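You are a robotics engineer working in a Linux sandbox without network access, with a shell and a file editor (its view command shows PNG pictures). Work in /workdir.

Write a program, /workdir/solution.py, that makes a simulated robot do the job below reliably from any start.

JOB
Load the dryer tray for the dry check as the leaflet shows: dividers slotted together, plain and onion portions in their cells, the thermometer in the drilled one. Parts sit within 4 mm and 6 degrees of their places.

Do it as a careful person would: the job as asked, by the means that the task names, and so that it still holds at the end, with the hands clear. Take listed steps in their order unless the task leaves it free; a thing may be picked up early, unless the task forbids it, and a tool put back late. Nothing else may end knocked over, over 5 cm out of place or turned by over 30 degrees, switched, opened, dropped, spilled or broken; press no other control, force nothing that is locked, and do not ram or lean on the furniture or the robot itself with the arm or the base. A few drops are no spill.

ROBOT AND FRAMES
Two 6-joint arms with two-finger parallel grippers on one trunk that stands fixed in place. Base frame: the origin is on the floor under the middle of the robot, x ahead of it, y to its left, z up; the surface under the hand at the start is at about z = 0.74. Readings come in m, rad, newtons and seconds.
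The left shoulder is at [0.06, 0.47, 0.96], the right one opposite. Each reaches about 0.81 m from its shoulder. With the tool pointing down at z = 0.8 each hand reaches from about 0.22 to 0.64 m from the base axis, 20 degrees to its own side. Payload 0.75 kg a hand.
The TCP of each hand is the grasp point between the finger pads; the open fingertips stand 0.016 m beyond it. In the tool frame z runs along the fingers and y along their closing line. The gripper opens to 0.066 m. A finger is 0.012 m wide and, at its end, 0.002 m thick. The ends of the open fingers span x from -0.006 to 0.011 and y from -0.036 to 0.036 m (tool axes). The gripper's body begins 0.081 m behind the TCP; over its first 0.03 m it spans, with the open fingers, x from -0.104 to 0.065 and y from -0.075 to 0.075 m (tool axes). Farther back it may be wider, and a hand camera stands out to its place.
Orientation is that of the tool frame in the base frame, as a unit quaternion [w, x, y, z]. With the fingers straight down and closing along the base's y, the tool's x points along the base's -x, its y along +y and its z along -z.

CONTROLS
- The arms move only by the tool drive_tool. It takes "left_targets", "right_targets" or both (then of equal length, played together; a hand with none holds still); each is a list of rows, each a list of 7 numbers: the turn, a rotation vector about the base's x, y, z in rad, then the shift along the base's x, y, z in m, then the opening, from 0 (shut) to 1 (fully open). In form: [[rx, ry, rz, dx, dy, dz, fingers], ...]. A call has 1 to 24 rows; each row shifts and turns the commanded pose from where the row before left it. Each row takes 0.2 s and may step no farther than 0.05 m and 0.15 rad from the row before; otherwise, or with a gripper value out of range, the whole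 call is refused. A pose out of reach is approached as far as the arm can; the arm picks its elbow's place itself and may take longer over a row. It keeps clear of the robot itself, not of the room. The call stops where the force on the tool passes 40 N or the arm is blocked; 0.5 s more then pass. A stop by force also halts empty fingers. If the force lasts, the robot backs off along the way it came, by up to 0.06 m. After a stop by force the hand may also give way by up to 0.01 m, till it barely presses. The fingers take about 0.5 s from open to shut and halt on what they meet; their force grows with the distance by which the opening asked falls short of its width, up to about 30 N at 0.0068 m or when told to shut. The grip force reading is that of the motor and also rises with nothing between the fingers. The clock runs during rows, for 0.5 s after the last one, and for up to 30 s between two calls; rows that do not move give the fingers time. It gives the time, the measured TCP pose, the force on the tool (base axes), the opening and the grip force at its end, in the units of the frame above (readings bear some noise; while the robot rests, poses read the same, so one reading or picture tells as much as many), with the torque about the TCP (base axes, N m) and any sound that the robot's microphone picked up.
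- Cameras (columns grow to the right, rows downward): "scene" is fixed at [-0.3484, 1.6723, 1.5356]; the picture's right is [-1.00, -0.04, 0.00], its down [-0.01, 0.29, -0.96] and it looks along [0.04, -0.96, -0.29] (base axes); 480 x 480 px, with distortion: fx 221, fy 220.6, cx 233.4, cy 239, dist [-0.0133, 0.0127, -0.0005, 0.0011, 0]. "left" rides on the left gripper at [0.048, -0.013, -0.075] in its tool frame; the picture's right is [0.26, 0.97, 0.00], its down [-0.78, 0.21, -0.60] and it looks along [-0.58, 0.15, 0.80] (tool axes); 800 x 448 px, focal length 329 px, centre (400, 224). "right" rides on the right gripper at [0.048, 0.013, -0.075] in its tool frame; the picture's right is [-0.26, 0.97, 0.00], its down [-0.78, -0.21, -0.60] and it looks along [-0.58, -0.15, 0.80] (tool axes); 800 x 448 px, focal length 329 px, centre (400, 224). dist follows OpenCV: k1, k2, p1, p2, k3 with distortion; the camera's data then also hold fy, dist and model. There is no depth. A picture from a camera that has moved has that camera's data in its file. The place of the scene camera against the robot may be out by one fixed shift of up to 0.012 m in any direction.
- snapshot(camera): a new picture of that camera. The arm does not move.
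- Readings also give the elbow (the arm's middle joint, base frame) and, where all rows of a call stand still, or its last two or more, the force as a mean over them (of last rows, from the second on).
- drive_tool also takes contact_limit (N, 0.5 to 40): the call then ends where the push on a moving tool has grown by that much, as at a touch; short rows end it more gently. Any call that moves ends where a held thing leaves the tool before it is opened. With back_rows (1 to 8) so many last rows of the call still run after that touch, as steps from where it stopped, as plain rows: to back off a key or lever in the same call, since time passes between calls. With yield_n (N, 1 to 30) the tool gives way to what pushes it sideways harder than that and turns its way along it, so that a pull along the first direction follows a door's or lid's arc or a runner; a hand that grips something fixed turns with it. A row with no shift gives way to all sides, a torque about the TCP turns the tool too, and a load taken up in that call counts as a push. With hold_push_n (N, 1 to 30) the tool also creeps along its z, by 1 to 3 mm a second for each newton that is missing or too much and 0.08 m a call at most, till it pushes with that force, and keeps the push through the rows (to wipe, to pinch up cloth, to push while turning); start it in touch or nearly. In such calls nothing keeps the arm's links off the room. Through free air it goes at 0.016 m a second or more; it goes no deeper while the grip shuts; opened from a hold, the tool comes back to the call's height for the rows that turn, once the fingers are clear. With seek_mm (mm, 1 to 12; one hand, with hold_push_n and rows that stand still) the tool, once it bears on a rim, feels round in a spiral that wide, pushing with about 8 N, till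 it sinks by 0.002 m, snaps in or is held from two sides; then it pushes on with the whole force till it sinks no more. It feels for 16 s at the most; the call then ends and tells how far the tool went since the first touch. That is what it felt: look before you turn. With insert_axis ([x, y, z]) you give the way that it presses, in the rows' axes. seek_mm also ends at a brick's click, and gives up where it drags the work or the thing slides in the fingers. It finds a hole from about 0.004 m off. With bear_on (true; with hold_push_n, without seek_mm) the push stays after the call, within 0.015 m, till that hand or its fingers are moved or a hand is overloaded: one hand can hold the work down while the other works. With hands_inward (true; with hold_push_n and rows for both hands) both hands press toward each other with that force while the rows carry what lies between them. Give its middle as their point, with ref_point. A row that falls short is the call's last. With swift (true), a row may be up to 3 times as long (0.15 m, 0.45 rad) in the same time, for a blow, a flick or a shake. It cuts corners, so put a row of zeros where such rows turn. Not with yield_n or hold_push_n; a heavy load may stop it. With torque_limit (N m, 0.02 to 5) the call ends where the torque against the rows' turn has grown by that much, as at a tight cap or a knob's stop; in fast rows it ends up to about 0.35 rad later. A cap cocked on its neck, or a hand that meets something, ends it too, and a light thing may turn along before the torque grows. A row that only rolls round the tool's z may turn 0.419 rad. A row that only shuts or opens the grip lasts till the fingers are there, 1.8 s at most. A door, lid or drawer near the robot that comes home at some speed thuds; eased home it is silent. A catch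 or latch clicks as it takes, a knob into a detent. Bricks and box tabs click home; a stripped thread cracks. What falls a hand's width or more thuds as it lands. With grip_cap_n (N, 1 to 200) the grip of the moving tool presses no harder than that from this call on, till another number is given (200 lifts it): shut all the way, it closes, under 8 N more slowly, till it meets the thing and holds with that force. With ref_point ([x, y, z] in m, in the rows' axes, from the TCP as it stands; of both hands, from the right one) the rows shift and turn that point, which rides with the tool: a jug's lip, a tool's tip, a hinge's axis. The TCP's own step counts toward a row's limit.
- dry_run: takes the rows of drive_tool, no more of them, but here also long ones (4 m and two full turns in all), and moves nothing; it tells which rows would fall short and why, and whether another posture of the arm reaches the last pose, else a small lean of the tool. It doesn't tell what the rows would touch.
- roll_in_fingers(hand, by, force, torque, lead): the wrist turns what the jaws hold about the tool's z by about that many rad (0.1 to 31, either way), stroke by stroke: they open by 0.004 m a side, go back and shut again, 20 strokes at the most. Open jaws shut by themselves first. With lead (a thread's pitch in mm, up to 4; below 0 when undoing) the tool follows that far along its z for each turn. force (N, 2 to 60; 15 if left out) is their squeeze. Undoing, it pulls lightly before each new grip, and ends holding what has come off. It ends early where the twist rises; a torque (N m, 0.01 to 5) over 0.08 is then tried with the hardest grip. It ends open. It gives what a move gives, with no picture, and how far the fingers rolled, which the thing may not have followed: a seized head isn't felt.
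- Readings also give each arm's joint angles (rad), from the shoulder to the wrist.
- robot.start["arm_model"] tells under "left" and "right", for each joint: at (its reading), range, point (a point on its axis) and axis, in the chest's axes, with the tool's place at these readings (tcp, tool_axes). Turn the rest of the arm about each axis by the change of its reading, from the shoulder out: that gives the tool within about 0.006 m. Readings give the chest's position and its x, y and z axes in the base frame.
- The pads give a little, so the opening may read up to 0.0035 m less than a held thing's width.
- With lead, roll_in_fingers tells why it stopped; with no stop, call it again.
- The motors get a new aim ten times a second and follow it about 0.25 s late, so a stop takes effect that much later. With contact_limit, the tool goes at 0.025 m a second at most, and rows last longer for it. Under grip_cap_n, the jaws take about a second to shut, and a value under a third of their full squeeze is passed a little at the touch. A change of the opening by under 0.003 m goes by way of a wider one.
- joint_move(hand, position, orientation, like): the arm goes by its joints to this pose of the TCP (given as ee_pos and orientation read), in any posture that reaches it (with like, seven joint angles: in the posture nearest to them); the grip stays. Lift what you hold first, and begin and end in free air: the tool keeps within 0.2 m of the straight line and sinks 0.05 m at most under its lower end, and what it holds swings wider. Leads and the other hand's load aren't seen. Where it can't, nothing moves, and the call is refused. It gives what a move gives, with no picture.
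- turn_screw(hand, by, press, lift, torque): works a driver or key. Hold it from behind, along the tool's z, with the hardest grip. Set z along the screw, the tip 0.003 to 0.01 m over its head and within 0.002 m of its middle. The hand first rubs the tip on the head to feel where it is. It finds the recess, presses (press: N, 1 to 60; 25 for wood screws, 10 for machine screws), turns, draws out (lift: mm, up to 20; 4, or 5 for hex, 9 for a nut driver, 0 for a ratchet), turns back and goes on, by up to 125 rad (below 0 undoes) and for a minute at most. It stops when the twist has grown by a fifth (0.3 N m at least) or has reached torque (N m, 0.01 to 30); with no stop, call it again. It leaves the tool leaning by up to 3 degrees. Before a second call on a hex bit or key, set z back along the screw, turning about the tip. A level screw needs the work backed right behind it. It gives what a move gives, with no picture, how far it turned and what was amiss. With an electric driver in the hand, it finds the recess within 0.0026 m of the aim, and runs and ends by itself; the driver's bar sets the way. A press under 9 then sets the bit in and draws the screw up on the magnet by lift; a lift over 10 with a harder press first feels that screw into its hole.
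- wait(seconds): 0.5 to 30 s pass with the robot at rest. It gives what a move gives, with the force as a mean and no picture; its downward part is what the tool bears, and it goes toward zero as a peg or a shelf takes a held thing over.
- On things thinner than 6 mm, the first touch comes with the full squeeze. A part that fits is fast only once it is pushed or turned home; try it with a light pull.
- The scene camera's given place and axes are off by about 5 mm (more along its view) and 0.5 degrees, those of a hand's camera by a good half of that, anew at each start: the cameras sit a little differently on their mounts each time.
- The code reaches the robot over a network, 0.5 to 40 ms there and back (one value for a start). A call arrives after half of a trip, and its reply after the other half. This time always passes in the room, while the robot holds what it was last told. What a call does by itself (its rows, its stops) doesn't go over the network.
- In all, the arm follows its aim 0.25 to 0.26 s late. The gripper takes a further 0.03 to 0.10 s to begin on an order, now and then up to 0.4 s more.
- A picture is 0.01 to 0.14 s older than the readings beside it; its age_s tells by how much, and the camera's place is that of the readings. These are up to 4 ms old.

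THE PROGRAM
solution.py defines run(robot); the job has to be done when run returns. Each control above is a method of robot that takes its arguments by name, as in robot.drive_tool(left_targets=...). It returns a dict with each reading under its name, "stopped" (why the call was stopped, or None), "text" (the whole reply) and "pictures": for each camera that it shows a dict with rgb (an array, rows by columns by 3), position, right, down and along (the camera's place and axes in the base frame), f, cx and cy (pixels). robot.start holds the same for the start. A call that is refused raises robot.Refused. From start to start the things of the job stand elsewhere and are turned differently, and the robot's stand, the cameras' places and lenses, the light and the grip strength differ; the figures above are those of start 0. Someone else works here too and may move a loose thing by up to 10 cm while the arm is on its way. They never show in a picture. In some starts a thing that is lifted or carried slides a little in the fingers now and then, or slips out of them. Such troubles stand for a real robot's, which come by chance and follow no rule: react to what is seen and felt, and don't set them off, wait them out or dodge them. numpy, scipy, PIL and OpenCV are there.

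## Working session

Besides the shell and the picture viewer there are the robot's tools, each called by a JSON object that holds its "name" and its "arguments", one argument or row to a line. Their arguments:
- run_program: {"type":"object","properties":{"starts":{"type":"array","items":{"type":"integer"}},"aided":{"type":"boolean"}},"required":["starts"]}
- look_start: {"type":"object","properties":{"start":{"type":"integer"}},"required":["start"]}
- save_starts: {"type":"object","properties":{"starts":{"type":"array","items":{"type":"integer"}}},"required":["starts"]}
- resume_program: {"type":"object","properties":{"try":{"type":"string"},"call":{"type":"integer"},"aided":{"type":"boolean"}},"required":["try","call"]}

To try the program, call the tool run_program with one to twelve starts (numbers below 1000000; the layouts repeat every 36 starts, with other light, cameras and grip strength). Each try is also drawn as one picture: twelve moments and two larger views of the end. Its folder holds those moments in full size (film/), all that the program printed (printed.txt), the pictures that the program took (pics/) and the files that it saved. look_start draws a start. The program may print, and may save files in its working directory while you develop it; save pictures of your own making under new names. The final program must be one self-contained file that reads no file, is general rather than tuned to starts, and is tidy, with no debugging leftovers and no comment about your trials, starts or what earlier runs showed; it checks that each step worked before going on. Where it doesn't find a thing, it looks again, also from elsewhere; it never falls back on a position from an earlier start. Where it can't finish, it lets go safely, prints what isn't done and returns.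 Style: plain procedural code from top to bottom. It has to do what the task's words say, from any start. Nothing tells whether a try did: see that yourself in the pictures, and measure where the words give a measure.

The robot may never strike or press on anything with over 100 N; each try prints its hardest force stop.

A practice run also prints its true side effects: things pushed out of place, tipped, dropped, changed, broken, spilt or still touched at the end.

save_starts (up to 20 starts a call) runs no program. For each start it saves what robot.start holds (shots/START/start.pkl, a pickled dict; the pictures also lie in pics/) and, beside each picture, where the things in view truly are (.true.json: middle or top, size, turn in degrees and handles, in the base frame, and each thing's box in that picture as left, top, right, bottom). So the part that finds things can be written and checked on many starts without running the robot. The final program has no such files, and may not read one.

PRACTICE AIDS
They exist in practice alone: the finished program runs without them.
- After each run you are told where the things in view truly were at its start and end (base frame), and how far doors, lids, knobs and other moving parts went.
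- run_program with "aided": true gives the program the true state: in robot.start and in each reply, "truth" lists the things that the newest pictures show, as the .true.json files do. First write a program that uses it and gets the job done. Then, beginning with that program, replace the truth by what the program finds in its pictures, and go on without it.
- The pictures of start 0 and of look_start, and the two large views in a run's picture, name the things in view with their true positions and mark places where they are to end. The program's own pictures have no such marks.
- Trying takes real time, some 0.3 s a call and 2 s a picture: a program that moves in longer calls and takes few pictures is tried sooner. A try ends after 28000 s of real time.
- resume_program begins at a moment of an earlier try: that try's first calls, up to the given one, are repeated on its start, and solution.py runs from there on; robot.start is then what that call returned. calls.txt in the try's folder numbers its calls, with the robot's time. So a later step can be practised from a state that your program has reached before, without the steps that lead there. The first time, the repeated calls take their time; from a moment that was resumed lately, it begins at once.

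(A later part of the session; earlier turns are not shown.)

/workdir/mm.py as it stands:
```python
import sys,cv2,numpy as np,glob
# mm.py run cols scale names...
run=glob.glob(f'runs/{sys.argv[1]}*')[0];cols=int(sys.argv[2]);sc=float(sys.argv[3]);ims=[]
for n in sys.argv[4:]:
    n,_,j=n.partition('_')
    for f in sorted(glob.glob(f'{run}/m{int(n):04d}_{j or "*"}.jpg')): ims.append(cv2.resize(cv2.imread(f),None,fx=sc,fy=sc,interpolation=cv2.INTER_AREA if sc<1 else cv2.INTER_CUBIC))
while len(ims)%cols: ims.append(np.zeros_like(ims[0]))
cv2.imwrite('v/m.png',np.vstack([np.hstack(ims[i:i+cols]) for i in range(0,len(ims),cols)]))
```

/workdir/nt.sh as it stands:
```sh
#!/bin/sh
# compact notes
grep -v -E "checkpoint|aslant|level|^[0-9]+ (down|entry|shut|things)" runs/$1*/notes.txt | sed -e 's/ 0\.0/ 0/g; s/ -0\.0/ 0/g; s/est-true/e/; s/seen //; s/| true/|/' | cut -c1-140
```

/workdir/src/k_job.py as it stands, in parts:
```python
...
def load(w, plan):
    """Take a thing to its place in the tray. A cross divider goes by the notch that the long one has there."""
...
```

```bash
cd /workdir && ./nt.sh 045_start108 | head -150
```

```text
37 spot 726.0 386.0 756.0 -> 738.7 384.0 745.5 tilt 180 0.38/0.38 0.13/0.17 0.32/0.39 ([0.734, 0.383, 0.76], 180)
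37 == plan long left lean15 off215 yaw-90 right lean10 off-190 yaw89 cost 1.0 from 435.4 -30.4 756.0 gap 006 wanted 0.143
42 before long 1.4 0.1 0 0 0 -0.1 0.74/0.96 n500 | -0 -148 -2 y0 t0 e -0.1 1.7 -0.9 y-0.1
51 held long -0.5 0.1 0 0 0 0 0.58/0.44 n60 | 0 0 29 y0 t1 e -2.5 0.9 -0.5 y0.1
58 lower long -0.4 -1.2 -4.5 
64 placed long 1.6 -1.0 3.4 -0.6 -2.3 -0.1 0.78/0.91 n327 | 0 1 1 y0 t0 e 1.0 0.6 2.9 y-0.1
64 == plan cross right lean25 off-17 yaw0 cost 1.6 from 392.1 -145.6 756.0 gap 061 wanted 0.144
68 before cross 1.0 0.5 0 0 0 -0.4 0.64/0.83 n160 | 115 -191 -2 y0 t0 e -0.2 0.5 -0.9 y-0.4
77 held cross 0.4 -0.6 -1.0 0.4 0.3 -0.4 0.88/0.97 n165 | 51 0 33 y-90 t2 e 0.7 3.6 0 y0.2 1.00 1.18
80 lower cross -0.7 -0.3 -0.9 
87 placed cross 4.3 -8.6 -4.2 0.6 2.3 0.3 0.77/0.91 n172 | 49 0 1 y-90 t0 e 9.8 5.9 -0.8 y0.2
87 TROUBLE the cross is not where it was put 
93 found cross  0.65/0.93 n255 | 49 0 1 y-90 t0 e 6.0 2.3 -0.8 y0.0
93 == plan cross left lean40 off30 yaw0 cost 4.4 from 352.2 -145.6 756.0 gap 061 wanted 0.143
97 before tray -0.4 -0.1 0 0 0 0.2 0.65/0.62 n105 | 578 -30 758 y-90 t0 e 4.9 1.9 0.7 y0.2
110 slid tray -0.7 0.1 -2.3 
116 slid to tray 0.5 -1.4 0 0 0 0.2 0.83/0.84 n121 | 518 -30 758 y-90 t0 e 4.2 0.2 0.7 y0.4
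116 == plan cross left lean25 off17 yaw0 cost 1.8 from 392.1 84.5 756.1 gap 002 wanted 082
121 before cross 0 0 0 0 0 0 00/0.08 n155 | -96 -111 -2 y0 t0 e -19.3 -18.2 -0.7 y-0.5
121 TROUBLE the cross is not where it was 
130 found cross  00/0.02 n458 | -96 -111 -2 y0 t0 e -19.3 -18.2 -0.7 y-0.5
130 found cross  0.96/0.97 n416 | -96 -111 -2 y0 t0 e 0.8 0.5 -0.7 y-0.3
130 == plan cross left lean30 off17 yaw0 cost 1.8 from 352.7 84.8 756.0 gap 020 wanted 083
134 before cross 0.4 -1.0 0 0 0 0.1 0.81/0.88 n144 | -115 -170 -2 y0 t0 e 0.8 0.4 -0.7 y-0.1
143 held cross 1.9 0.4 -1.8 -0.5 2.1 -0.1 0.63/0.97 n159 | -53 -2 32 y91 t0 e 1.3 -2.7 0.4 y-0.6 1.00 0.85
148 lower cross -0.6 -0.1 -2.4 
155 placed cross 0 1.3 -3.0 0.6 2.3 0.3 0.83/0.91 n188 | -50 1 1 y90 t0 e -0.1 -3.0 -0.7 y-0.2
155 == plan cross right lean0 off-17 yaw0 cost 0.4 from 352.2 -145.6 756.0 gap 020 wanted 083
160 before cross -2.1 -0.5 0 0 0 0.4 0.81/0.93 n175 | 115 -170 -2 y0 t0 e 0.6 -3.9 -0.7 y0.1
171 held cross -2.8 -0.8 -0.1 0.3 0.1 -0.2 0.83/0.97 n161 | 150 -3 35 y90 t2 e 2.9 -0.5 -0.3 y-0.4 1.00 1.12
174 lower cross -1.2 -1.2 -10.6 
177 held cross 0.2 0 -0.7 0.2 0.1 0.1 0.86/0.94 n166 | 142 -4 35 y90 t2 e 3.4 -1.0 -0.4 y-0.7 1.00 1.16
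180 lower cross -0.5 -0.3 -3.2 
183 lower again cross -0.5 0.5 -2.8 
190 placed cross 3.5 -3.3 -5.0 0.6 2.3 1.0 0.82/0.94 n207 | 147 -1 1 y90 t0 e 4.3 0.9 -0.7 y0.6
190 TROUBLE the cross is not where it was put 
196 found cross  0.57/0.79 n254 | 147 -1 1 y90 t0 e 3.1 -0.2 -0.6 y0.1
196 == plan cross left lean5 off17 yaw0 cost 10.3 from 412.2 65.0 756.0 gap 020 wanted 083
200 before cross 0 -0.9 0 0 0 0.1 0.80/0.95 n192 | -96 -111 -2 y0 t0 e 0.5 0.9 -0.6 y-0.3
202 TROUBLE the fingers are held up on their way to the cross 
211 found cross  0.84/0.95 n442 | -96 -111 -2 y0 t0 e -0.6 0.5 -0.6 y-0.4
211 == plan cross left lean5 off17 yaw0 cost 10.9 from 412.1 65.4 756.0 gap 020 wanted 083
214 before cross 0.4 -0.7 0 0 0 0.3 0.77/0.90 n185 | -96 -111 -2 y0 t0 e 0.5 0.9 -0.5 y-0.1
218 TROUBLE the cross is not in the fingers 
227 found cross  0.79/0.91 n432 | -97 -109 -2 y-0 t0 e 0.5 -3.3 -0.6 y0.5
227 == plan cross left lean0 off-17 yaw0 cost 9.7 from 410.2 65.7 756.0 gap 021 wanted 081
230 before cross -2.0 -0.2 0 0 0 0 0.52/0.88 n201 | -97 -109 -2 y-0 t0 e 1.0 -2.4 -0.5 y0.1
233 TROUBLE the fingers are held up on their way to the cross 
234 TROUBLE a move was stopped: stopped in row 1 (left hand): the force on the tool passed its limit at 40 N (the readings are from after th
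244 found cross  0.87/0.96 n436 | -100 -113 -2 y-0 t0 e 4.3 3.4 -0.6 y0.2
244 == plan long left lean0 off190 yaw-89 right lean0 off-190 yaw-89 cost 0.1 from 519.3 -31.7 762.3 gap 017 wanted 085
248 before long 3.8 -0.3 0 0 0 0.2 0.62/0.55 n349 | -1 -1 1 y-1 t0 e 1.1 -0.5 2.7 y0.2
257 held long -0.1 0.5 0 0 0 0 0.54/0.67 n45 | -2 0 28 y-0 t1 e -0.7 -1.0 1.2 y-0.0
259 lower long -0.3 0.7 -4.9 
265 placed long -0.3 -1.5 -0.1 0 0 -0.2 0.81/0.98 n238 | 2 -1 1 y-0 t0 e -0.5 0.7 -0.6 y-0.2
265 == plan cross left lean-5 off-17 yaw-179 cost 10.1 from 410.1 65.6 756.0 gap 017 wanted 084
269 before cross 0.4 -0.5 0 0 0 0.2 0.83/0.96 n175 | -100 -113 -2 y-0 t0 e 0.1 0.6 -0.6 y0.1
273 TROUBLE the fingers are held up on their way to the cross 
282 found cross  0.81/0.96 n434 | -99 -117 -2 y1 t0 e -1.6 3.8 -0.6 y-1.0
282 == plan cross left lean5 off17 yaw0 cost 8.7 from 410.0 65.9 756.0 gap 014 wanted 087
285 before cross 0.5 -1.2 0 0 0 0.1 0.78/0.92 n201 | -99 -117 -2 y1 t0 e -0.2 1.4 -0.7 y-0.7
288 TROUBLE the fingers are held up on their way to the cross 
297 found cross  0.82/0.98 n457 | -102 -122 -2 y1 t0 e 1.9 5.8 -0.7 y-0.8
297 == plan cross left lean5 off17 yaw0 cost 2.8 from 410.2 66.0 756.0 gap 009 wanted 092
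300 before cross 0.4 -1.0 0 0 0 0.2 0.78/0.92 n195 | -102 -122 -2 y1 t0 e 0.7 0.5 -0.7 y-0.4
309 held cross 1.3 0.5 -0.5 0.1 0.1 0.3 0.67/0.97 n173 | -148 -5 28 y91 t1 e 1.2 -2.4 -0.1 y-0.4 1.00 0.90
315 lower cross 0 -0.8 -1.2 
322 placed cross 0 1.5 -0.1 0 0 0.5 0.83/0.94 n222 | -147 -1 1 y91 t0 e 0 -2.1 -0.8 y0.1
360 inspect tray-home -50.7 -5.5 -0.1 0 0 0.2 0.80
   long 0 0 off 1.1 -0.4 -0.3 y0.1 0.89/0.97 ok true 1.0 0 0.5
   cross 147.6 0 off 1.7 -1.0 -0.1 y1.6 0.71/0.97 ok true 1.4 0 0.5
   cross -49.2 0 off 1.6 -1.3 -0.1 y1.3 0.71/0.90 ok true 1.2 -1.0 0.5
   cross 49.2 0 off 1.2 -1.1 -0.2 y1.1 0.73/0.93 ok true 0.8 -1.0 0.5
   cross -147.6 0 off 1.2 -0.9 -0.2 y0.8 0.86/0.97 ok true 0.6 -1.0 0.5
360 == plan plain left lean40 off8 yaw-89 cost 3.9 from 543.8 326.6 759.0 gap inf wanted 092
364 before tray -0.4 0.6 0 0 0 0.1 0.86/0.66 n102 | 527 -36 758 y-90 t0 e 4.9 0.8 0.8 y0.3
373 slid tray 1.0 -0.2 -2.0 
379 slid to tray 0.3 0.6 0 0 0 0.2 0.83/0.81 n126 | 435 -35 758 y-90 t0 e 4.9 0.2 0.8 y0.5
379 == plan plain left lean10 off0 yaw-89 cost 0 from 586.7 452.7 755.9 gap inf wanted 000
383 before portion -1.1 0.5 0 0 0 -0.1 0.91/0.89 n94 plain 06 0.93 q14 | -488 147 -2 y-35 t6 e 1.4 2.9 -0.9 y-0.8
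392 held portion 1.1 0.3 3.1 0.1 1.9 0.1 0.85/0.85 n66 | -102 47 72 y-179 t1 e 0.9 0.3 0.7 y-1.0 1.00 1.14
394 held portion 0 0.2 0.4 0 0 0.1 0.87/0.88 n66 | -101 47 32 y-179 t1 e 0.8 0.6 0.3 y-1.0 1.00 1.18
396 lower portion 0.5 0.4 -1.7 
401 placed portion -0.9 -0.1 -0.3 0 0 -0.3 0.89/0.82 n77 | -99 46 4 y180 t0 e 0.6 -0.1 -0.8 y-0.3
401 == plan plain left lean5 off0 yaw90 cost 0 from 543.8 326.6 759.0 gap inf wanted 000
405 before portion -1.2 0 0 0 0 -0.2 0.94/0.95 n93 plain 03 0.95 q13 | -362 104 1 y3 t0 e 0.9 1.1 -0.8 y-1.1
412 held portion -0.1 0.5 -1.0 0.1 0.1 0.1 0.82/0.75 n68 | -102 -47 77 y1 t1 e 0.6 -0.1 -0.2 y-1.1 1.00 1.11
414 held portion -1.1 0.3 0.2 0 1.2 0.1 0.78/0.72 n72 | -99 -48 34 y1 t0 e -0.5 -0.2 -0.3 y-0.8 1.00 1.05
419 lower portion 0.1 -1.0 -1.0 
424 placed portion 0.5 0.2 -0.3 0 0 0 0.84/0.77 n92 | -98 -47 4 y1 t0 e -0.6 0.7 -0.8 y-1.0
424 == plan plain left lean5 off0 yaw90 cost 0 from 435.9 339.8 759.0 gap inf wanted 000
427 before portion -1.1 -0.3 0 0 0 0.1 0.95/0.98 n90 plain 03 0.93 q13 | -375 -4 1 y-179 t0 e 0 2.4 -0.8 y-0.1
434 held portion -0.1 0.4 -0.7 0.1 0.5 0.1 0.89/0.94 n67 | -198 47 74 y180 t1 e 0.6 0.9 0 y-0.1 1.00 1.20
436 held portion 0.1 0.2 -0.5 0.1 0.7 0.1 0.88/0.94 n67 | -198 46 34 y-179 t1 e 0.9 0.5 0.9 y-1.1 1.00 1.18
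438 lower portion 0.4 0.8 -1.6 
443 placed portion 0.1 -0.7 -0.3 0 0 0.3 0.94/0.96 n75 | -197 45 4 y-179 t0 e 0.9 1.9 -0.8 y-0.7
443 == plan plain left lean5 off0 yaw-89 cost 0.1 from 421.8 453.4 755.8 gap inf wanted 000
447 before portion -0.2 -0.4 0 0 0 -0.2 0.93/0.93 n92 plain 03 0.93 q5 | -489 -18 -2 y128 t6 e 0.5 4.5 -1.1 y-0.4
454 held portion -0.2 0.3 0.5 0 -0.9 0.1 0.89/0.96 n39 | -202 -46 76 y-179 t1 e -0.3 1.2 -1.7 y-1.0 1.00 1.20
456 held portion 0 0.3 -1.2 0 1.3 0 0.89/0.88 n57 | -197 -49 35 y-179 t1 e -0.4 1.4 0 y-0.8 1.00 1.20
458 lower portion 0.2 -0.7 -0.6 
463 placed portion -0.8 0.7 -0.3 0 0 0.1 0.94/0.96 n76 | -197 -49 4 y-179 t0 e -0.5 1.4 -0.8 y-0.9
463 == plan onion right lean20 off0 yaw90 cost 0.2 from 630.7 -345.3 759.0 gap inf wanted 000
467 before portion 0.2 -0.5 0 0 0 0.1 0.95/0.98 n94 onion 0.93 1.07 q10 | 310 191 1 y93 t0 e 1.6 -3.0 -0.7 y-0.3
474 held portion -0.3 -0.2 -2.3 -0.1 0 0 0.75/0.73 n74 | 4 49 82 y-179 t1 e -0.4 -1.2 0.2 y-0.7 1.00 1.01
476 held portion 0.3 -0.1 0.1 -0.1 0.8 -0.1 0.79/0.71 n62 | 1 48 32 y180 t0 e 0.5 -0.2 0.6 y-0.1 1.00 1.07
478 lower portion 0.2 -0.1 -1.5 
483 placed portion -0.6 0.4 -0.3 0 0 0.2 0.92/0.92 n59 | 0 47 4 y180 t0 e -0.4 -0.8 -0.8 y0.2
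483 == plan onion right lean5 off0 yaw90 cost 0 from 513.7 -525.8 751.0 gap inf wanted 000
486 before portion -0.5 -0.2 0 0 0 -0.2 0.95/0.98 n91 onion 0.92 1.04 q7 | 490 73 -7 y-69 t0 e 1.4 -4.3 -0.7 y-0.0
493 held portion -0.5 -0.2 -0.7 0 -1.7 -0.3 0.89/0.96 n40 | 6 -44 79 y1 t0 e -0.2 -0.9 -2.1 y-0.8 1.00 1.20
495 held portion 0.1 -0.3 -1.6 0 1.1 -0.1 0.84/0.93 n59 | -0 -45 36 y0 t2 e -0.5 -0.7 0.3 y0.3 1.00 1.14
498 lower portion 0.8 -0.7 -0.7 
503 placed portion -0.6 0.9 -0.3 0 0 0.1 0.94/0.96 n77 | -1 -47 4 y0 t0 e 0.1 -0.3 -0.8 y0.1
503 == plan onion right lean5 off0 yaw90 cost 0 from 510.6 -345.4 759.1 gap inf wanted 000
506 before portion 2.2 0.7 0 0 0 0.1 0.86/0.84 n92 onion 0.89 1.00 q14 | 310 71 1 y85 t0 e 0.3 -1.4 -0.7 y-0.2
514 held portion -2.1 -0.5 -1.6 0 0.2 0 0.91/0.94 n64 | 99 50 79 y0 t1 e 0.3 -1.8 -0.1 y-0.1 1.00 1.23
516 held portion 0 -0.2 -0.2 0 0.3 0 0.88/0.90 n61 | 98 47 33 y0 t1 e 0.5 -1.4 1.3 y-0.1 1.00 1.19
518 lower portion -0.1 1.1 -1.3 
523 placed portion 0 -1.0 -0.3 0 0 -0.4 0.80/0.50 n59 | 98 48 4 y0 t0 e 1.4 -1.3 -0.8 y-0.4
523 == plan onion right lean5 off0 yaw90 cost 0 from 390.3 -345.5 759.0 gap inf wanted 000
526 before portion 0 -0.6 0 0 0 -0.4 0.95/0.98 n94 onion 0.91 1.02 q14 | 310 -49 1 y93 t0 e 0.9 -3.9 -0.8 y-0.4
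534 held portion 0 -0.2 -0.2 -0.1 -1.0 -0.1 0.83/0.86 n37 | 101 -43 78 y180 t0 e -0.2 -1.5 -1.1 y-0.5 1.00 1.13
536 held portion -0.1 -0.2 -1.5 0 1.3 0 0.78/0.81 n59 | 100 -45 36 y180 t1 e -0.1 -1.6 0.4 y-0.0 1.00 1.05
538 lower portion -0.6 0.2 -1.1 
543 placed portion 0.7 -0.2 -0.3 0 0 0.2 0.90/0.85 n75 | 99 -45 4 y180 t0 e -0.4 -1.1 -0.8 y0.2
543 == plan onion right lean5 off0 yaw90 cost 0.1 from 356.2 -501.8 756.3 gap inf wanted 000
546 before portion -0.4 -0.7 0 0 0 0.2 0.95/0.98 n93 onion 0.93 1.03 q12 | 466 -84 -2 y-71 t8 e 1.1 -4.8 -0.4 y-0.0
554 held portion -1.5 -0.5 -2.0 0 -0.1 0 0.90/0.94 n64 | 199 50 78 y0 t1 e 1.5 -2.4 0.3 y-0.0 1.00 1.21
556 held portion 0.3 -0.1 3.2 -0.1 2.1 -0.1 0.79/0.85 n58 | 195 49 29 y1 t2 e 1.5 -2.2 1.2 y-0.7 1.00 1.07
558 lower portion 1.1 0.4 -2.5 
563 placed portion -1.0 0.5 -0.3 0 0 -0.1 0.82/0.71 n77 | 195 48 4 y0 t0 e 1.3 -2.2 -0.8 y-0.1
563 == plan drilled right lean10 off0 yaw-89 cost 0.3 from 648.9 -489.3 757.5 gap inf wanted 000
567 before portion -0.7 -0.5 0 0 0 0 0.95/0.98 n94 drilled 0.82 09 q9 | 454 208 0 y75 t10 e 3.1 -4.3 -1.2 y-0.8
575 held portion -0.9 -0.4 -2.2 0 0.1 0.2 0.88/0.89 n69 | 201 -44 84 y0 t1 e -0.4 -2.8 0.1 y-0.1 1.00 1.19
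577 held portion -0.2 -0.1 -0.4 0 0.7 0.1 0.86/0.87 n69 | 198 -45 34 y0 t1 e 0.1 -2.1 0.3 y-0.3 1.00 1.17
579 lower portion -1.1 -0.5 -7.2 
581 held portion -0.1 0 1.3 0.1 7.9 -0.1 0.74/0.73 n71 | 196 -43 33 y0 t9 e 0.1 -2.5 -1.1 y0.2 1.00 0.99
583 lower portion -1.3 -0.1 -8.1 
585 held portion 0.2 0 1.4 0.1 10.1 -0.1 0.82/0.91 n71 | 196 -43 32 y0 t11 e 0.3 -2.1 -1.4 y-0.1 1.00 1.10
587 lower portion -1.5 -2.0 -5.8 
589 held portion -0.1 -0.1 0.5 0.2 8.1 -0.1 0.78/0.82 n63 | 200 -44 34 y0 t8 e 1.2 -2.2 -1.2 y-0.0 1.00 1.05
592 lower portion -1.1 -0.8 -6.0 
594 held portion 0.2 0.1 0.4 -0.1 8.4 -0.2 0.83/0.84 n60 | 198 -43 33 y0 t8 e 0.7 -2.3 -1.1 y0.1 1.00 1.12
597 lower portion -1.9 -1.6 -6.7 
602 TROUBLE the portion does not go down into its place 
611 found portion  0.70/0.02 n257 drilled 0.97 0.14 q45 | 456 190 -1 y87 t12 e 2.0 -2.2 3.6 y-0.9
611 found portion  0.98/0.99 n262 portion 00 00 q0 | 456 190 -1 y87 t12 e 4.7 -5.0 -0.6 y-1.1
611 == plan drilled right lean5 off0 yaw90 cost 0.3 from 630.1 -491.9 757.1 gap inf wanted 001
614 before portion 0 -0.3 0 0 0 0 0.95/0.98 n94 drilled 0.94 0.11 q16 | 456 190 -1 y87 t12 e 5.0 -5.0 -0.6 y-1.0
```

```bash
cd /workdir && grep -v checkpoint runs/045_start107/notes.txt | sed -n '/^9[0-9][0-9] /,/^1087/p' | grep -v "^   " | cut -c1-170 | head -60; cat rs.py | head -30
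```

```text
905 hole [('right', '1.2 1.2'), ('left', '0.7 -5.8')] 
905 held thermo -0.0 0.6 -0.4 0.5 0.8 -0.3 seen 0.48 at 529.9 -278.6 834.1 tilt 0.5 ([0.531, -0.278, 0.818], 1)
909 entry thermometer 0.8 0.7 1.9 
910 lower thermometer 0.2 0.8 -0.6 
917 placed thermo -0.2 -0.9 0.6 -0.1 0.1 -0.5
947 inspect tray-home -0.8 -2.9 0.3 -0.0 -0.0 -0.3 0.60
954 found thermo 3.3 4.4 -0.9 -8.1 4.5 0.0 seen 0.55 at 531.4 -279.0 791.1 tilt 9.3
958 before thermo 0.0 -0.3 -0.2 0.0 0.0 -0.0 seen 0.55 at 531.4 -279.2 790.9 tilt 9.3 ([0.53, -0.28, 0.775], 11)
961 down thermometer 0.1 0.8 -0.9 
964 shut thermometer -0.1 0.1 1.3 w 65.7 28.3
971 hole [('right', '1.5 -1.0'), ('left', '0.9 -7.9')] 
971 held thermo -0.8 -1.4 -0.4 0.3 1.8 -0.2 seen 0.49 at 527.5 -285.9 834.0 tilt 1.6 ([0.528, -0.283, 0.817], 2)
973 entry thermometer -0.3 0.6 -0.2 
974 lower thermometer 1.2 0.9 0.6 
981 placed thermo -1.2 -0.9 -0.6 -0.1 0.2 -0.2
1011 inspect tray-home -0.8 -2.8 0.3 -0.0 -0.0 -0.3 0.61
1018 found thermo 3.3 4.3 -0.8 -7.4 5.4 0.0 seen 0.55 at 530.4 -278.8 791.3 tilt 9.1
1022 before thermo 0.4 -0.4 0.0 -0.0 -0.0 0.0 seen 0.50 at 530.8 -279.3 791.3 tilt 9.1 ([0.529, -0.28, 0.775], 11)
1026 down thermometer -0.3 1.9 -1.1 
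1033 shut thermometer -1.2 -1.0 0.8 w 65.7 28.2
1040 hole [('right', '0.5 -1.3'), ('left', '0.2 -8.8')] 
1040 held thermo -0.5 -1.8 -0.5 0.7 2.3 -0.4 seen 0.48 at 526.3 -286.3 828.4 tilt 2.2 ([0.527, -0.284, 0.811], 3)
1042 entry thermometer -0.6 -0.4 -0.2 
1043 lower thermometer 1.2 0.7 -0.5 
1050 placed thermo -1.2 -0.8 0.5 -0.2 0.2 -0.2
1080 inspect tray-home -0.8 -2.9 0.4 -0.0 -0.0 -0.3 0.60
1087 found thermo 1.8 5.1 -0.8 -8.6 3.0 0.0 seen 0.55 at 528.2 -277.4 791.3 tilt 9.1
import sys,glob,re,collections
R=collections.defaultdict(list)
for f in sorted(glob.glob(f'runs/{sys.argv[1]}*/notes.txt')):
    for l in open(f):
        m=re.search(r'RESULT (\S+) \[(\d+)\] est (\S+)',l)
        if m: R[m[1]].append(int(m[2]))
for k in sorted(R): print(k,len(R[k]),'<=5: %.2f'%(sum(x<=5 for x in R[k])/len(R[k])),sorted(R[k]))
```

```bash
cd /workdir && python mm.py 045_start108 3 0.6 577 581 585 589 594 2>&1 | tail -2
```

```text
(no output)
```

View /workdir/v/m.png

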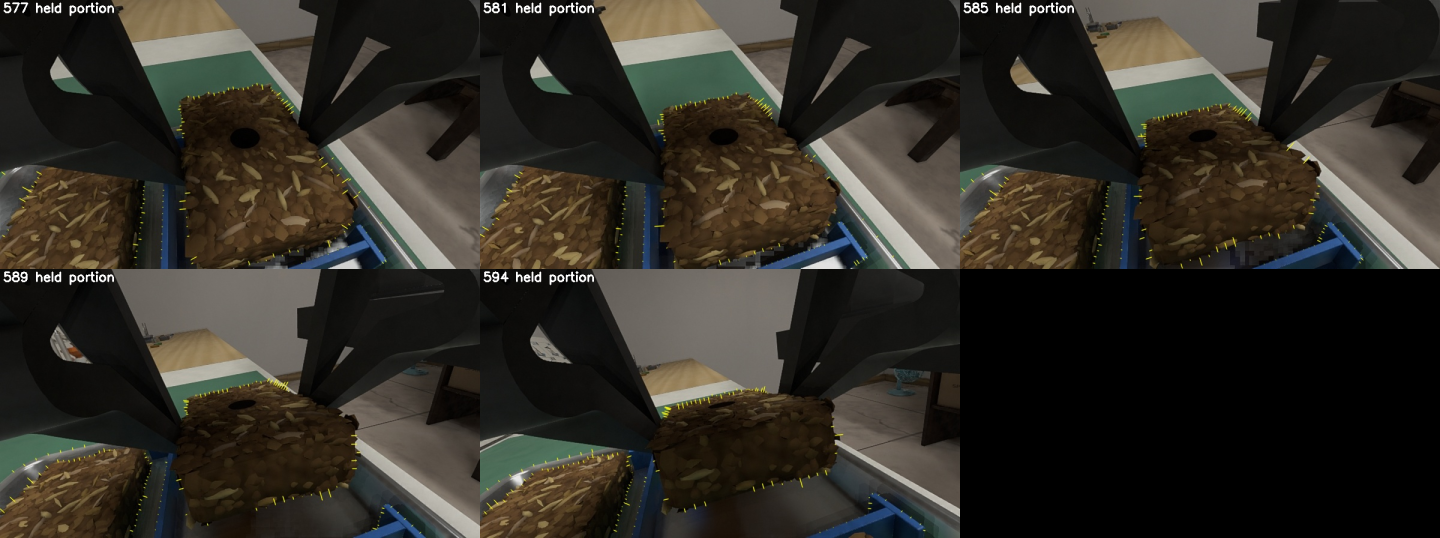

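```bash
cd /workdir && ./nt.sh 045_start108 | sed -n '150,215p'
```

```text
614 before portion 0 -0.3 0 0 0 0 0.95/0.98 n94 drilled 0.94 0.11 q16 | 456 190 -1 y87 t12 e 5.0 -5.0 -0.6 y-1.0
622 held portion 0.5 -0.1 -0.9 0 -1.2 0 0.88/0.95 n35 | 202 -45 83 y-179 t1 e 1.3 -3.2 -1.5 y-1.0 1.00 1.18
624 held portion 0.2 -0.3 -1.7 0 0.1 -0.1 0.79/0.88 n56 | 193 -43 37 y-179 t1 e 1.5 -2.7 0.1 y-1.0 1.00 1.06
626 lower portion -0.2 1.3 -1.5 
627 lower again portion 0 -0.7 -1.9 
632 placed portion 0.3 1.2 -0.3 0 0 0.3 0.84/0.65 n75 | 194 -44 4 y-179 t0 e 1.6 -2.5 -0.8 y-0.7
662 inspect tray-home -142.8 -4.9 0 0 0 0.5 0.86
   long 0 0 off -0.3 0.2 -0.3 y0.3 0.74/0.92 ok true 0 0 0.5
   cross 147.6 0 off -0.9 1.0 -0.1 y0.7 0.67/0.91 ok 
   cross -49.2 0 off 0 -1.3 -0.1 y0.7 0.63/0.93 ok true 0.2 -1.0 0.5
   cross 49.2 0 off 0 -0.7 -0.2 y1.0 0.55/0.84 ok 
   plain -98.4 -46.8 off -0.5 0.3 -0.3 y-0.1 0.89/0.89 ok true 0.4 -0.2 0.5
   onion 196.8 46.8 off -0.9 -0.5 -0.3 y-0.1 0.96/0.99 ok true -1.8 1.2 0.5
   plain -98.4 46.8 off -0.4 -0.7 -0.3 y-0.1 0.94/0.98 ok true -0.6 -0.8 0.5
   onion 98.4 46.8 off 0.2 0.2 -0.3 y-0.1 0.96/0.97 ok true -0.4 1.2 0.5
   plain -196.8 46.8 off 0.5 0.1 -0.3 y-0.2 0.94/0.99 ok true -0.2 -0.8 0.5
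   onion 0 46.8 off -0.9 -0.3 -0.3 y0.3 0.95/0.96 ok true 0 0.2 0.5
   onion 98.4 -46.8 off 0.1 0.6 -0.3 y0.3 0.96/0.97 ok true 0.6 1.8 0.5
   plain -196.8 -46.8 off -0.8 -0.7 -0.3 y0.2 0.88/0.93 ok true -0.2 -2.2 0.5
   onion 0 -46.8 off -2.1 -0.3 -0.2 y0.0 0.92/0.95 ok true -1.0 -0.2 0.5
   cross -147.6 0 off 0.2 -1.1 -0.1 y0.7 0.76/0.89 ok true 0.6 -2.0 0.5
   drilled 196.8 -46.8 off -2.9 1.1 -0.3 y0.8 0.96/0.96 BAD true -2.8 2.8 0.5
662 == plan drilled right lean5 off0 yaw90 cost 0 from 396.2 -229.6 762.1 gap inf wanted 000
667 before portion 0.1 0.1 0 0 0 0 0.85/0.74 n76 drilled 0.96 0.12 q48 | 194 -44 4 y-179 t0 e -0.1 -1.7 -0.8 y-0.2
674 slid portion 0 -0.7 2.4 
679 slid to portion 0.4 0.8 0 0 0 0 0.81/0.59 n76 | 197 -44 4 y180 t0 e -0.8 -2.4 -0.5 y-0.0
709 inspect tray-home -142.8 -5.0 0 0 0 0.5 0.85
   long 0 0 off -0.4 0.2 -0.2 y0.3 0.74/0.94 ok true 0 0 0.5
   cross 147.6 0 off -0.9 1.0 -0.1 y0.6 0.71/0.93 ok 
   cross -49.2 0 off 0 -1.3 -0.1 y0.7 0.63/0.94 ok true 0.2 -1.0 0.5
   cross 49.2 0 off -0.1 -0.7 -0.2 y1.0 0.58/0.88 ok 
   plain -98.4 -46.8 off -0.6 0.2 -0.3 y-0.1 0.89/0.89 ok true 0.4 -0.2 0.5
   onion 196.8 46.8 off -1.0 -0.6 -0.3 y0.0 0.96/0.99 ok true -1.8 1.2 0.5
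   plain -98.4 46.8 off -0.5 -0.7 -0.3 y-0.1 0.93/0.98 ok true -0.6 -0.8 0.5
   onion 98.4 46.8 off 0 0.2 -0.2 y-0.1 0.96/0.98 ok true -0.4 1.2 0.5
   plain -196.8 46.8 off 0.5 0.1 -0.3 y-0.0 0.95/0.99 ok true -0.2 -0.8 0.5
   onion 0 46.8 off -0.8 -0.3 -0.3 y0.3 0.96/0.96 ok true 0 0.2 0.5
   onion 98.4 -46.8 off 0.2 0.6 -0.2 y0.2 0.95/0.97 ok true 0.6 1.8 0.5
   plain -196.8 -46.8 off -0.9 -0.7 -0.4 y0.4 0.87/0.92 ok true -0.2 -2.2 0.5
   onion 0 -46.8 off -1.8 -0.3 -0.2 y0.3 0.92/0.93 ok true -1.0 -0.2 0.5
   cross -147.6 0 off 0.1 -1.2 -0.1 y0.7 0.69/0.90 ok true 0.6 -2.0 0.5
   drilled 196.8 -46.8 off -0.6 0.7 0 y0.1 0.94/0.96 ok true 0.2 2.8 0.5
713 before tray -0.4 0.3 0 0 0 0.1 0.92/0.86 n103 | 435 -35 758 y-90 t0 e 4.9 0 0.9 y0.6
723 slid tray 2.3 -0.3 -0.1 
729 slid to tray -1.4 1.0 0 0 0 0.3 0.71/0.70 n113 | 577 -29 758 y-90 t0 e 4.3 0.3 0.9 y0.4
733 before tray 0 -0.2 0 0 0 0 0.73/0.70 n103 | 577 -29 758 y-90 t0 e 4.3 0.1 0.9 y0.4
743 slid tray -2.6 -0.6 0.2 
749 slid to tray 1.5 2.2 0 0 0 0.8 0.73/0.81 n115 | 580 -28 758 y-89 t0 e 4.5 -0.4 0.9 y-0.2
753 before tray -0.2 0.1 0 0 0 0.1 0.73/0.68 n100 | 580 -28 758 y-89 t0 e 4.4 -0.4 0.9 y-0.1
764 slid tray 1.6 -0.4 -0.1 
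770 slid to tray 0.3 1.4 0 0 0 0.4 0.69/0.79 n125 | 578 -29 758 y-90 t0 e 5.1 0 0.9 y0.5
778 spot 738.7 384.0 756.0 -> 738.7 384.0 745.5 tilt 180 0.40/0.40 0.13/0.18 0.33/0.40
778 offer 1.4994880811233062 0
781 before thermo 0 0.1 0.1 0 0 0 0.40 at 738.7 384.1 745.6 tilt 179.9
786 meeting 0.9039986774359614 0
792 held thermo 0 0.3 -2.6 0.2 1.7 -0.2 0.48 at 401.7 5.8 992.6 tilt 74.1
794 meet thermometer 0.8 0.5 0.6 
800 held thermo -1.1 -0.7 -0.1 0 0.4 0 0.54 at 402.0 4.8 987.8 tilt 74.7
808 hole [('right', '-1.9 0.7'), ('left', '-2.8 0.4')] 
808 held thermo 1.2 0.9 -0.7 -0.5 -1.6 0.3 0.37 at 539.9 -223.6 827.8 tilt 2.1
811 lower thermometer 0.3 0.5 0.1 
818 placed thermo -0.3 -0.6 -0.1 -0.2 0 -0.1
848 inspect tray-home -0.1 0.9 0.1 0 0 0.4 0.59
   long 0 0 off -0.4 0.2 -0.2 y0.3 0.79/0.94 ok true 0 0 0.5
   cross 147.6 0 off -1.0 1.3 0 y0.6 0.70/0.88 ok true -0.6 2.0 0.5
   cross -49.2 0 off 0 -1.3 -0.1 y0.7 0.52/0.83 ok true 0.2 -1.0 0.5
```

```bash
cd /workdir && for s in 105 110; do ./nt.sh 045_start$s | grep -E "inspect|^   (long|cross)|plan (cross|long)|slid" | head -36; done
```

```text
38 == plan long left lean10 off215 yaw-89 right lean5 off-190 yaw90 cost 0.7 from 428.4 -26.3 756.0 gap 006 wanted 0.136
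59 == plan cross right lean25 off-17 yaw0 cost 1.4 from 385.6 -141.6 756.0 gap 061 wanted 0.137
82 == plan cross left lean40 off23 yaw0 cost 3.5 from 345.6 -141.7 756.0 gap 060 wanted 0.135
93 slid tray -0.9 -0.2 -1.0 
99 slid to tray 1.3 0.9 0 0 0 0.1 0.86/0.77 n142 | 521 -30 758 y-90 t0 e -3.0 5.0 0.9 y0.4
99 == plan cross left lean25 off17 yaw0 cost 1.4 from 385.0 88.5 756.0 gap 002 wanted 078
125 == plan cross right lean0 off17 yaw-179 cost 0.4 from 345.6 -141.7 756.0 gap 006 wanted 078
154 == plan cross left lean0 off17 yaw0 cost 0.4 from 345.1 88.3 756.0 gap 006 wanted 078
209 inspect tray-home -57.7 0.4 0 0 0 0.2 0.87
   long 0 0 off 1.3 0.9 -0.6 y-0.4 0.85/0.97 ok true 1.0 0 0.5
   cross 147.6 0 off 0.7 0 -0.5 y-0.2 0.79/0.84 ok true 0.4 0 0.5
   cross 49.2 0 off 0.1 0.8 -0.5 y-0.1 0.78/0.81 ok true 0.8 0 0.5
   cross -147.6 0 off 2.5 2.2 -0.5 y-0.3 0.82/0.93 BAD true 1.6 1.0 0.5
   cross -49.2 0 off 0 0.5 -0.5 y0.2 0.61/0.90 ok true 0.2 0 0.5
209 == plan cross left lean-5 off17 yaw-179 cost 1.1 from 520.0 119.3 758.9 gap 005 wanted 079
218 slid cross 0.2 0.5 -1.1 
223 slid to cross -1.8 -2.0 0 0 0 -0.1 0.79/0.95 n131 | -146 -1 1 y90 t0 e -1.3 0.8 -0.5 y0.0
254 inspect tray-home -57.6 0.5 -0.1 0 0 0.2 0.83
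   long 0 0 off 1.9 0.1 -0.7 y-0.0 0.82/0.97 ok true 2.0 0 0.5
   cross 147.6 0 off 2.5 -0.1 -0.5 y-0.1 0.81/0.85 ok true 2.4 0 0.5
   cross 49.2 0 off 1.8 0.5 -0.5 y-0.3 0.76/0.79 ok true 1.8 0 0.5
   cross -147.6 0 off 1.9 -0.5 0.1 y0.1 0.76/0.93 ok true 1.6 -1.0 0.5
   cross -49.2 0 off 1.5 0.4 -0.5 y-0.1 0.53/0.85 ok true 2.2 0 0.5
363 slid tray -3.4 0.2 -3.2 
369 slid to tray 2.8 1.0 0 0 0 0.4 0.84/0.90 n145 | 445 -29 758 y-89 t0 e -2.3 5.2 0.8 y-0.1
536 inspect tray-home -133.3 1.3 0 0 0 0.7 0.89
   long 0 0 off -2.1 1.2 -0.5 y0.5 0.73/0.88 ok true -2.0 1.0 0.5
   cross 147.6 0 off -2.6 2.2 -0.5 y0.7 0.71/0.95 ok true -3.6 1.5 0.5
   cross 49.2 0 off -1.5 0.5 -0.5 y0.6 0.56/0.93 ok true -2.2 0.2 0.5
   cross -147.6 0 off -1.6 -0.6 0 y0.4 0.76/0.92 ok true -1.4 0.6 0.5
   cross -49.2 0 off -1.5 0.1 -0.4 y-0.1 0.52/0.94 ok true -1.8 0.9 0.5
549 slid tray 1.8 0.6 0.2 
555 slid to tray -1.2 -0.4 0 0 0 0 0.75/0.88 n117 | 577 -30 758 y-90 t0 e -2.1 4.0 0.9 y0.3
568 slid tray 1.5 0.3 0.2 
574 slid to tray -0.3 0.7 0 0 0 0.2 0.73/0.92 n142 | 578 -30 758 y-90 t0 e -1.9 4.3 0.9 y0.4
651 inspect tray-home -0.1 0 0.1 0 0 0.1 0.61
69 == plan long left lean0 off190 yaw89 right lean0 off-190 yaw89 cost 0 from 384.8 30.6 756.2 gap 006 wanted 093
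91 == plan cross right lean30 off-17 yaw0 cost 1.8 from 343.3 145.6 755.9 gap 060 wanted 093
116 == plan cross left lean15 off17 yaw0 cost 0.8 from 341.5 -84.0 756.0 gap 061 wanted 093
141 == plan cross right lean5 off17 yaw0 cost 0.5 from 301.5 -83.8 756.0 gap 0.100 wanted 093
165 == plan cross left lean0 off-17 yaw179 cost 0.4 from 303.4 145.2 756.0 gap 0.101 wanted 094
227 inspect tray-home -0.1 0 0 0 0 0 0.53
   long 0 0 off -0.2 -0.1 -0.6 y0.5 0.87/0.98 ok true 0 0 0.5
   cross 49.2 0 off -0.4 -0.6 -0.4 y0.3 0.74/0.96 ok true -0.2 -0.1 0.5
   cross -49.2 0 off -0.5 -0.4 -0.4 y0.3 0.81/0.95 ok true -0.8 -0.9 0.5
   cross 147.6 0 off -1.1 1.6 -0.4 y0.1 0.76/0.92 ok true -0.6 2.6 0.5
   cross -147.6 0 off -0.7 -2.1 -0.4 y0.4 0.74/0.95 ok true -1.4 -2.6 0.5
339 slid tray 0.9 0.5 -2.5 
345 slid to tray 0.1 -0.1 0 0 0 0 0.89/0.87 n124 | 444 27 758 y-91 t0 e -3.8 1.8 1.0 y0.7
523 inspect tray-home -92.5 -0.5 0.2 0 0 0 0.92
   long 0 0 off -0.2 0.2 -0.4 y0.5 0.78/0.96 ok true 0 -1.0 0.5
   cross 49.2 0 off -0.4 -0.5 -0.4 y0.1 0.53/0.90 ok true -0.2 -1.1 0.5
   cross -49.2 0 off -0.4 -0.5 -0.4 y0.0 0.49/0.84 ok true -0.8 -0.9 0.5
   cross 147.6 0 off -1.2 1.5 -0.4 y0.1 0.79/0.94 ok 
   cross -147.6 0 off 0.1 -2.2 -0.4 y-0.0 0.66/0.89 ok true -0.4 -3.6 0.5
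537 slid tray 2.8 0.9 0 
543 slid to tray -1.9 -0.3 0 0 0 0.4 0.74/0.85 n119 | 534 27 758 y-90 t0 e -3.3 2.4 1.0 y0.1
555 slid tray 0.9 0.5 0.1 
561 slid to tray 0 0.1 0 0 0 0.3 0.77/0.88 n115 | 537 27 758 y-91 t0 e -3.9 2.2 1.0 y0.9
642 inspect tray-home 0.4 -0.3 0.1 0 0 0.2 0.59
   long 0 0 off -0.2 0.2 -0.4 y0.5 0.90/0.93 ok true 0 -1.0 0.5
   cross 49.2 0 off -0.4 -0.5 -0.4 y0.1 0.48/0.81 ok true -0.2 -0.1 0.5
   cross -49.2 0 off 0 -0.4 -0.3 y0.0 0.59/0.91 ok true -0.8 -0.9 0.5
   cross 147.6 0 off -1.3 1.4 -0.3 y-0.1 0.82/0.90 ok 
   cross -147.6 0 off 0.3 -2.1 -0.2 y-0.3 0.67/0.89 ok true 0.6 -3.6 0.5
651 slid portion 0.3 0.8 0.7 
656 slid to portion -0.1 -0.6 0 0 0 0 0.93/0.93 n77 | 198 -46 4 y-179 t0 e -0.2 -1.4 -0.5 y-1.0
686 inspect tray-home 0.4 -0.3 0.3 0 0 0.2 0.59
   long 0 0 off -0.3 0.1 -0.3 y0.5 0.89/0.93 ok true 0 -1.0 0.5
   cross 49.2 0 off -0.4 -0.5 -0.4 y0.1 0.46/0.81 ok true -0.2 -0.1 0.5
   cross -49.2 0 off -0.1 -0.4 -0.3 y0.0 0.57/0.92 ok true -0.8 -0.9 0.5
   cross 147.6 0 off -1.3 1.3 -0.3 y-0.1 0.80/0.87 ok 
```

```bash
cd /workdir && for s in 103 104 109; do ./nt.sh 045_start$s | grep -B4 -A3 TROUBLE | head -30; echo; done
```

```text
   cross 49.2 0 off 0.8 -0.3 -0.5 y-0.3 0.44/0.84 ok 
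   cross 147.6 0 off -0.1 -0.2 -0.5 y-0.0 0.78/0.91 ok 
786 == plan drilled right lean5 off0 yaw-89 cost 0 from 486.5 -176.3 762.3 gap inf wanted 094
790 before portion -0.4 -0.1 0 0 0 0 0.95/0.98 n90 drilled 0.90 09 q39 | 200 -50 4 y180 t0 e -0.3 0.7 -1.2 y0.6
794 TROUBLE the fingers are held up on their way to the portion 
803 found portion  0.96/0.98 n224 drilled 0.90 09 q39 | 199 -49 4 y180 t0 e -0.2 1.3 -1.5 y0.3
833 inspect tray-home 0.8 -1.2 0.4 0 0 -0.3 0.59
   long 0 0 off 0.6 0.6 -0.5 y-0.1 0.85/0.93 ok true 1.0 1.0 0.5

269 lower portion 0.2 1.1 -0.3 
274 placed portion -0.4 -1.0 -0.5 0 0 0.6 0.95/0.97 n88 | -98 -48 4 y1 t0 e 0.6 0.8 -1.0 y-0.4
274 == plan plain left lean5 off0 yaw-89 cost 0 from 368.4 339.9 759.0 gap inf wanted 093
277 before portion 0 0 0 0 0 0 00/0.05 n93 plain 00 0.92 q15 | -265 -199 1 y-98 t0 e -52.3 37.1 -1.0 y-2.0
277 TROUBLE the portion is not where it was 
286 found portion  00/0.02 n261 plain 00 0.92 q15 | -258 -203 1 y-99 t0 e -59.3 41.1 -1.0 y-1.0
286 found portion  0.97/0.98 n156 portion 00 00 q0 | -258 -203 1 y-99 t0 e 0.5 1.4 -1.0 y-0.2
286 == plan plain left lean5 off0 yaw-89 cost 0 from 357.6 555.4 751.0 gap 031 wanted 091
--
627 spot 602.3 371.3 756.0 -> 600.1 372.7 763.6 tilt 93 09/0.13 0.17/0.32 0.12/0.21
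641 spot 616.0 364.0 756.0 -> 602.1 371.3 763.5 tilt 92 09/0.13 0.20/0.35 0.16/0.25
641 offer 1.7227216481712957 0
644 before thermo -1.8 -0.6 0 0 0 -0.4 0.55 at 600.3 370.7 763.5 tilt 91.7
648 TROUBLE the thermometer is not in the fingers 
681 inspect tray-home 0.6 2.0 0.2 0 0 0.6 0.59
   long 0 0 off 1.4 2.2 -0.3 y0.0 0.89/0.94 ok true 1.0 2.0 0.5
   cross -49.2 0 off 1.0 1.3 -0.2 y-0.2 0.65/0.90 ok 

76 slid tray -0.9 -0.3 -2.2 
82 slid to tray 1.2 0.3 0 0 0 0 0.91/0.91 n124 | 519 21 758 y-90 t0 e 5.3 2.3 0.7 y0.3
82 == plan cross right lean25 off-17 yaw0 cost 1.4 from 394.5 -93.3 756.1 gap 000 wanted 084
87 before cross 0 0 0 0 0 0 00/0.07 n164 | 116 -171 -2 y0 t0 e 0 40.7 -0.6 y0.2
87 TROUBLE the cross is not where it was 
97 found cross  00/0.02 n445 | 116 -171 -2 y0 t0 e 0 40.7 -0.7 y0.2
97 found cross  0.81/0.98 n403 | 158 -150 -2 y1 t0 e -0.1 0.1 -0.7 y-0.3
97 == plan cross right lean30 off-17 yaw0 cost 1.8 from 352.8 136.6 755.9 gap 001 wanted 085
```

```bash
cd /workdir && cat > lg.py <<'EOF'
# true offsets of the dividers in the tray's frame through a run
import pickle,sys,glob,numpy as np
d=glob.glob(f'runs/{sys.argv[1]}*')[0];L=pickle.load(open(d+'/log.pkl','rb'));last=None;tray=None
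for i,(n,kw,r) in enumerate(L):
    T=r.get('truth') or []
    t=[x for x in T if 'dryer tray' in x['name']];l=[x for x in T if 'long' in x['name']]
    if t and l:
        v=np.round((np.array(l[0]['centre'])-t[0]['centre'])*1000);
        if last is None or np.abs(v-last).max()>=2: print(i,v,t[0]['centre'],t[0]['yaw']);last=v
EOF
python lg.py 045_start105; ./nt.sh 045_start105 | awk '$1>=254 && $1<=420' | cut -c1-125
```

```text
0 [-149.    0.   -2.] [0.579, -0.03, 0.758] -90.0
46 [-147.    0.   -2.] [0.579, -0.03, 0.758] -90.0
47 [-148.   -1.   76.] [0.579, -0.03, 0.758] -90.0
48 [ 1.  0. 77.] [0.579, -0.03, 0.758] -90.0
49 [-1.  0. 30.] [0.579, -0.03, 0.758] -90.0
52 [ 0.  0. 24.] [0.579, -0.03, 0.758] -90.0
53 [0. 0. 1.] [0.579, -0.03, 0.758] -90.0
217 [ 0. -2.  1.] [0.521, -0.03, 0.758] -90.0
359 [0. 0. 0.] [0.446, -0.029, 0.76] -89.0
495 [1. 2. 1.] [0.445, -0.029, 0.758] -89.0
254 inspect tray-home -57.6 0.5 -0.1 0 0 0.2 0.83
254 == plan plain left lean35 off8 yaw-89 cost 1.9 from 535.4 398.9 759.0 gap 005 wanted 079
259 before portion -0.3 -0.3 0 0 0 0 0.81/0.69 n65 plain 03 0.93 q17 | -425 17 1 y-5 t0 e 0.8 1.8 -0.8 y0.1
267 held portion -0.2 0.3 -0.8 0 0.6 0.1 0.88/0.91 n55 | -102 46 77 y0 t1 e 1.0 1.3 -0.8 y-0.2 1.00 1.19
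269 held portion 0.1 0.1 -0.1 0 0.4 0 0.84/0.84 n65 | -99 45 34 y0 t1 e 0.8 1.1 -0.8 y0.0 1.00 1.14
273 lower portion -1.7 1.1 -5.3 
275 held portion 0.1 0 -0.2 0 0.1 0 0.83/0.82 n65 | -100 46 37 y1 t1 e 0.6 0.6 -0.9 y-0.7 1.00 1.12
278 lower portion -0.5 0.1 -0.8 
279 lower again portion 0.8 0.6 -1.0 
284 placed portion -0.9 -1.1 -0.3 0 0 -0.2 0.93/0.96 n64 | -98 45 4 y0 t0 e 0.7 0.9 -0.8 y-0.2
284 == plan plain left lean5 off0 yaw-89 cost 0 from 528.2 288.8 759.1 gap 006 wanted 079
287 before portion -0.9 0.6 0 0 0 0.2 0.95/0.98 n91 plain 02 0.95 q14 | -315 10 1 y88 t0 e 0.5 0.3 -0.7 y-0.3
296 held portion -0.1 0.3 -0.9 0.1 0 0 0.89/0.93 n51 | -100 -45 77 y1 t1 e 0.7 0.6 -0.2 y-0.9 1.00 1.21
298 held portion 0 0.1 -0.3 0.1 0.5 0.1 0.87/0.90 n62 | -100 -47 34 y0 t1 e 0.5 0.5 -0.2 y-0.3 1.00 1.17
302 lower portion 1.2 -0.3 -0.9 
305 lower again portion 0.7 0.2 -2.7 
310 placed portion 0 -0.2 -0.3 0 0 0.3 0.94/0.96 n75 | -99 -48 4 y1 t0 e 0.8 1.2 -0.8 y-0.7
310 == plan plain left lean10 off0 yaw-89 cost 0.2 from 366.4 440.9 756.9 gap 006 wanted 079
313 before portion -0.1 -0.1 0 0 0 -0.1 0.91/0.89 n94 plain 02 0.92 q10 | -467 -152 -1 y130 t7 e 0.5 1.9 -0.9 y-0.4
321 held portion -0.4 0.4 -0.9 -0.1 0.4 -0.1 0.90/0.94 n64 | -202 48 74 y-179 t0 e 0.8 0.9 -0.4 y-0.8 1.00 1.21
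323 held portion -0.1 0.2 -0.1 0 -0.2 -0.1 0.90/0.90 n53 | -198 46 35 y-179 t1 e 1.4 1.6 -0.2 y-0.7 1.00 1.21
326 lower portion 0.5 0.8 -2.7 
331 placed portion -0.8 -1.2 -0.3 0 0 -0.1 0.86/0.74 n76 | -198 45 4 y-179 t0 e 2.4 1.0 -0.8 y-1.1
331 == plan plain left lean5 off0 yaw90 cost 0 from 342.9 252.6 758.9 gap 006 wanted 079
334 before portion -1.1 0.1 0 0 0 -0.6 0.93/0.93 n91 plain 02 0.90 q13 | -279 -176 1 y-86 t0 e 0.8 0.5 -0.9 y-0.8
341 held portion 0.1 0.4 -0.5 0 0.2 -0.1 0.81/0.73 n65 | -199 -46 75 y1 t1 e 2.1 0 -0.1 y-0.3 1.00 1.10
343 held portion -0.7 0.2 0.2 0 0.5 0 0.80/0.74 n66 | -198 -48 35 y1 t1 e 1.4 1.2 -0.8 y-0.8 1.00 1.08
345 lower portion -0.1 0.4 -1.1 
350 placed portion 0.8 -0.9 -0.3 0 0 -0.2 0.89/0.95 n91 | -197 -47 4 y1 t0 e 1.1 1.0 -0.8 y-1.2
350 == plan onion right lean35 off16 yaw90 cost 7.0 from 643.4 -372.6 759.0 gap inf wanted 078
354 before tray -0.1 -0.1 0 0 0 0.1 0.83/0.71 n108 | 521 -30 758 y-90 t0 e -2.7 5.4 0.8 y0.5
363 slid tray -3.4 0.2 -3.2 
369 slid to tray 2.8 1.0 0 0 0 0.4 0.84/0.90 n145 | 445 -29 758 y-89 t0 e -2.3 5.2 0.8 y-0.1
369 == plan onion right lean20 off0 yaw90 cost 0.6 from 643.4 -372.6 759.0 gap inf wanted 003
375 before portion -1.5 -0.9 0 0 0 -0.7 0.95/0.98 n93 onion 1.01 1.02 q11 | 351 193 1 y-157 t0 e 1.4 0.7 -0.8 y0.9
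383 held portion 0 -0.5 -1.5 0.1 0.1 0 0.88/0.87 n59 | 1 47 81 y-1 t2 e 1.6 0.5 -0.6 y1.0 1.00 1.18
385 held portion 0 0 -0.3 -0.1 -0.1 -0.1 0.88/0.88 n55 | -1 45 33 y-1 t0 e 1.3 0.4 0.4 y1.1 1.00 1.19
389 lower portion -2.0 0.2 -3.9 
390 lower again portion 0.2 -0.5 -4.4 
395 placed portion -0.4 0.6 -0.3 0 0 0.2 0.92/0.92 n60 | -2 46 4 y-0 t0 e 1.6 0.4 -0.8 y0.2
395 == plan onion right lean5 off0 yaw90 cost 0 from 520.0 -463.2 759.1 gap inf wanted 003
398 before portion 0 0.1 0 0 0 -0.1 0.95/0.98 n92 onion 0.97 1.07 q9 | 439 68 1 y33 t0 e 1.2 1.7 -0.7 y0.2
405 held portion 0.8 -0.5 4.1 -0.1 2.8 -0.2 0.82/0.85 n35 | 1 -44 72 y-0 t4 e 1.3 0.6 0.7 y0.5 1.00 1.11
407 held portion 0 -0.1 0.6 0 0.8 -0.2 0.85/0.90 n54 | -1 -46 34 y-0 t0 e 1.8 0.6 -0.3 y0.2 1.00 1.14
410 lower portion -0.6 -0.9 -1.3 
415 placed portion 0.4 1.3 -0.3 0 0 -0.4 0.93/0.93 n76 | -3 -46 4 y-1 t0 e 1.5 -0.4 -0.8 y0.6
415 == plan onion right lean5 off0 yaw90 cost 0 from 504.0 -341.0 759.1 gap inf wanted 003
418 before portion 0 0.2 0 0 0 0 0.95/0.98 n91 onion 0.97 1.04 q14 | 317 55 1 y84 t0 e 0.9 0.1 -0.7 y0.4
```

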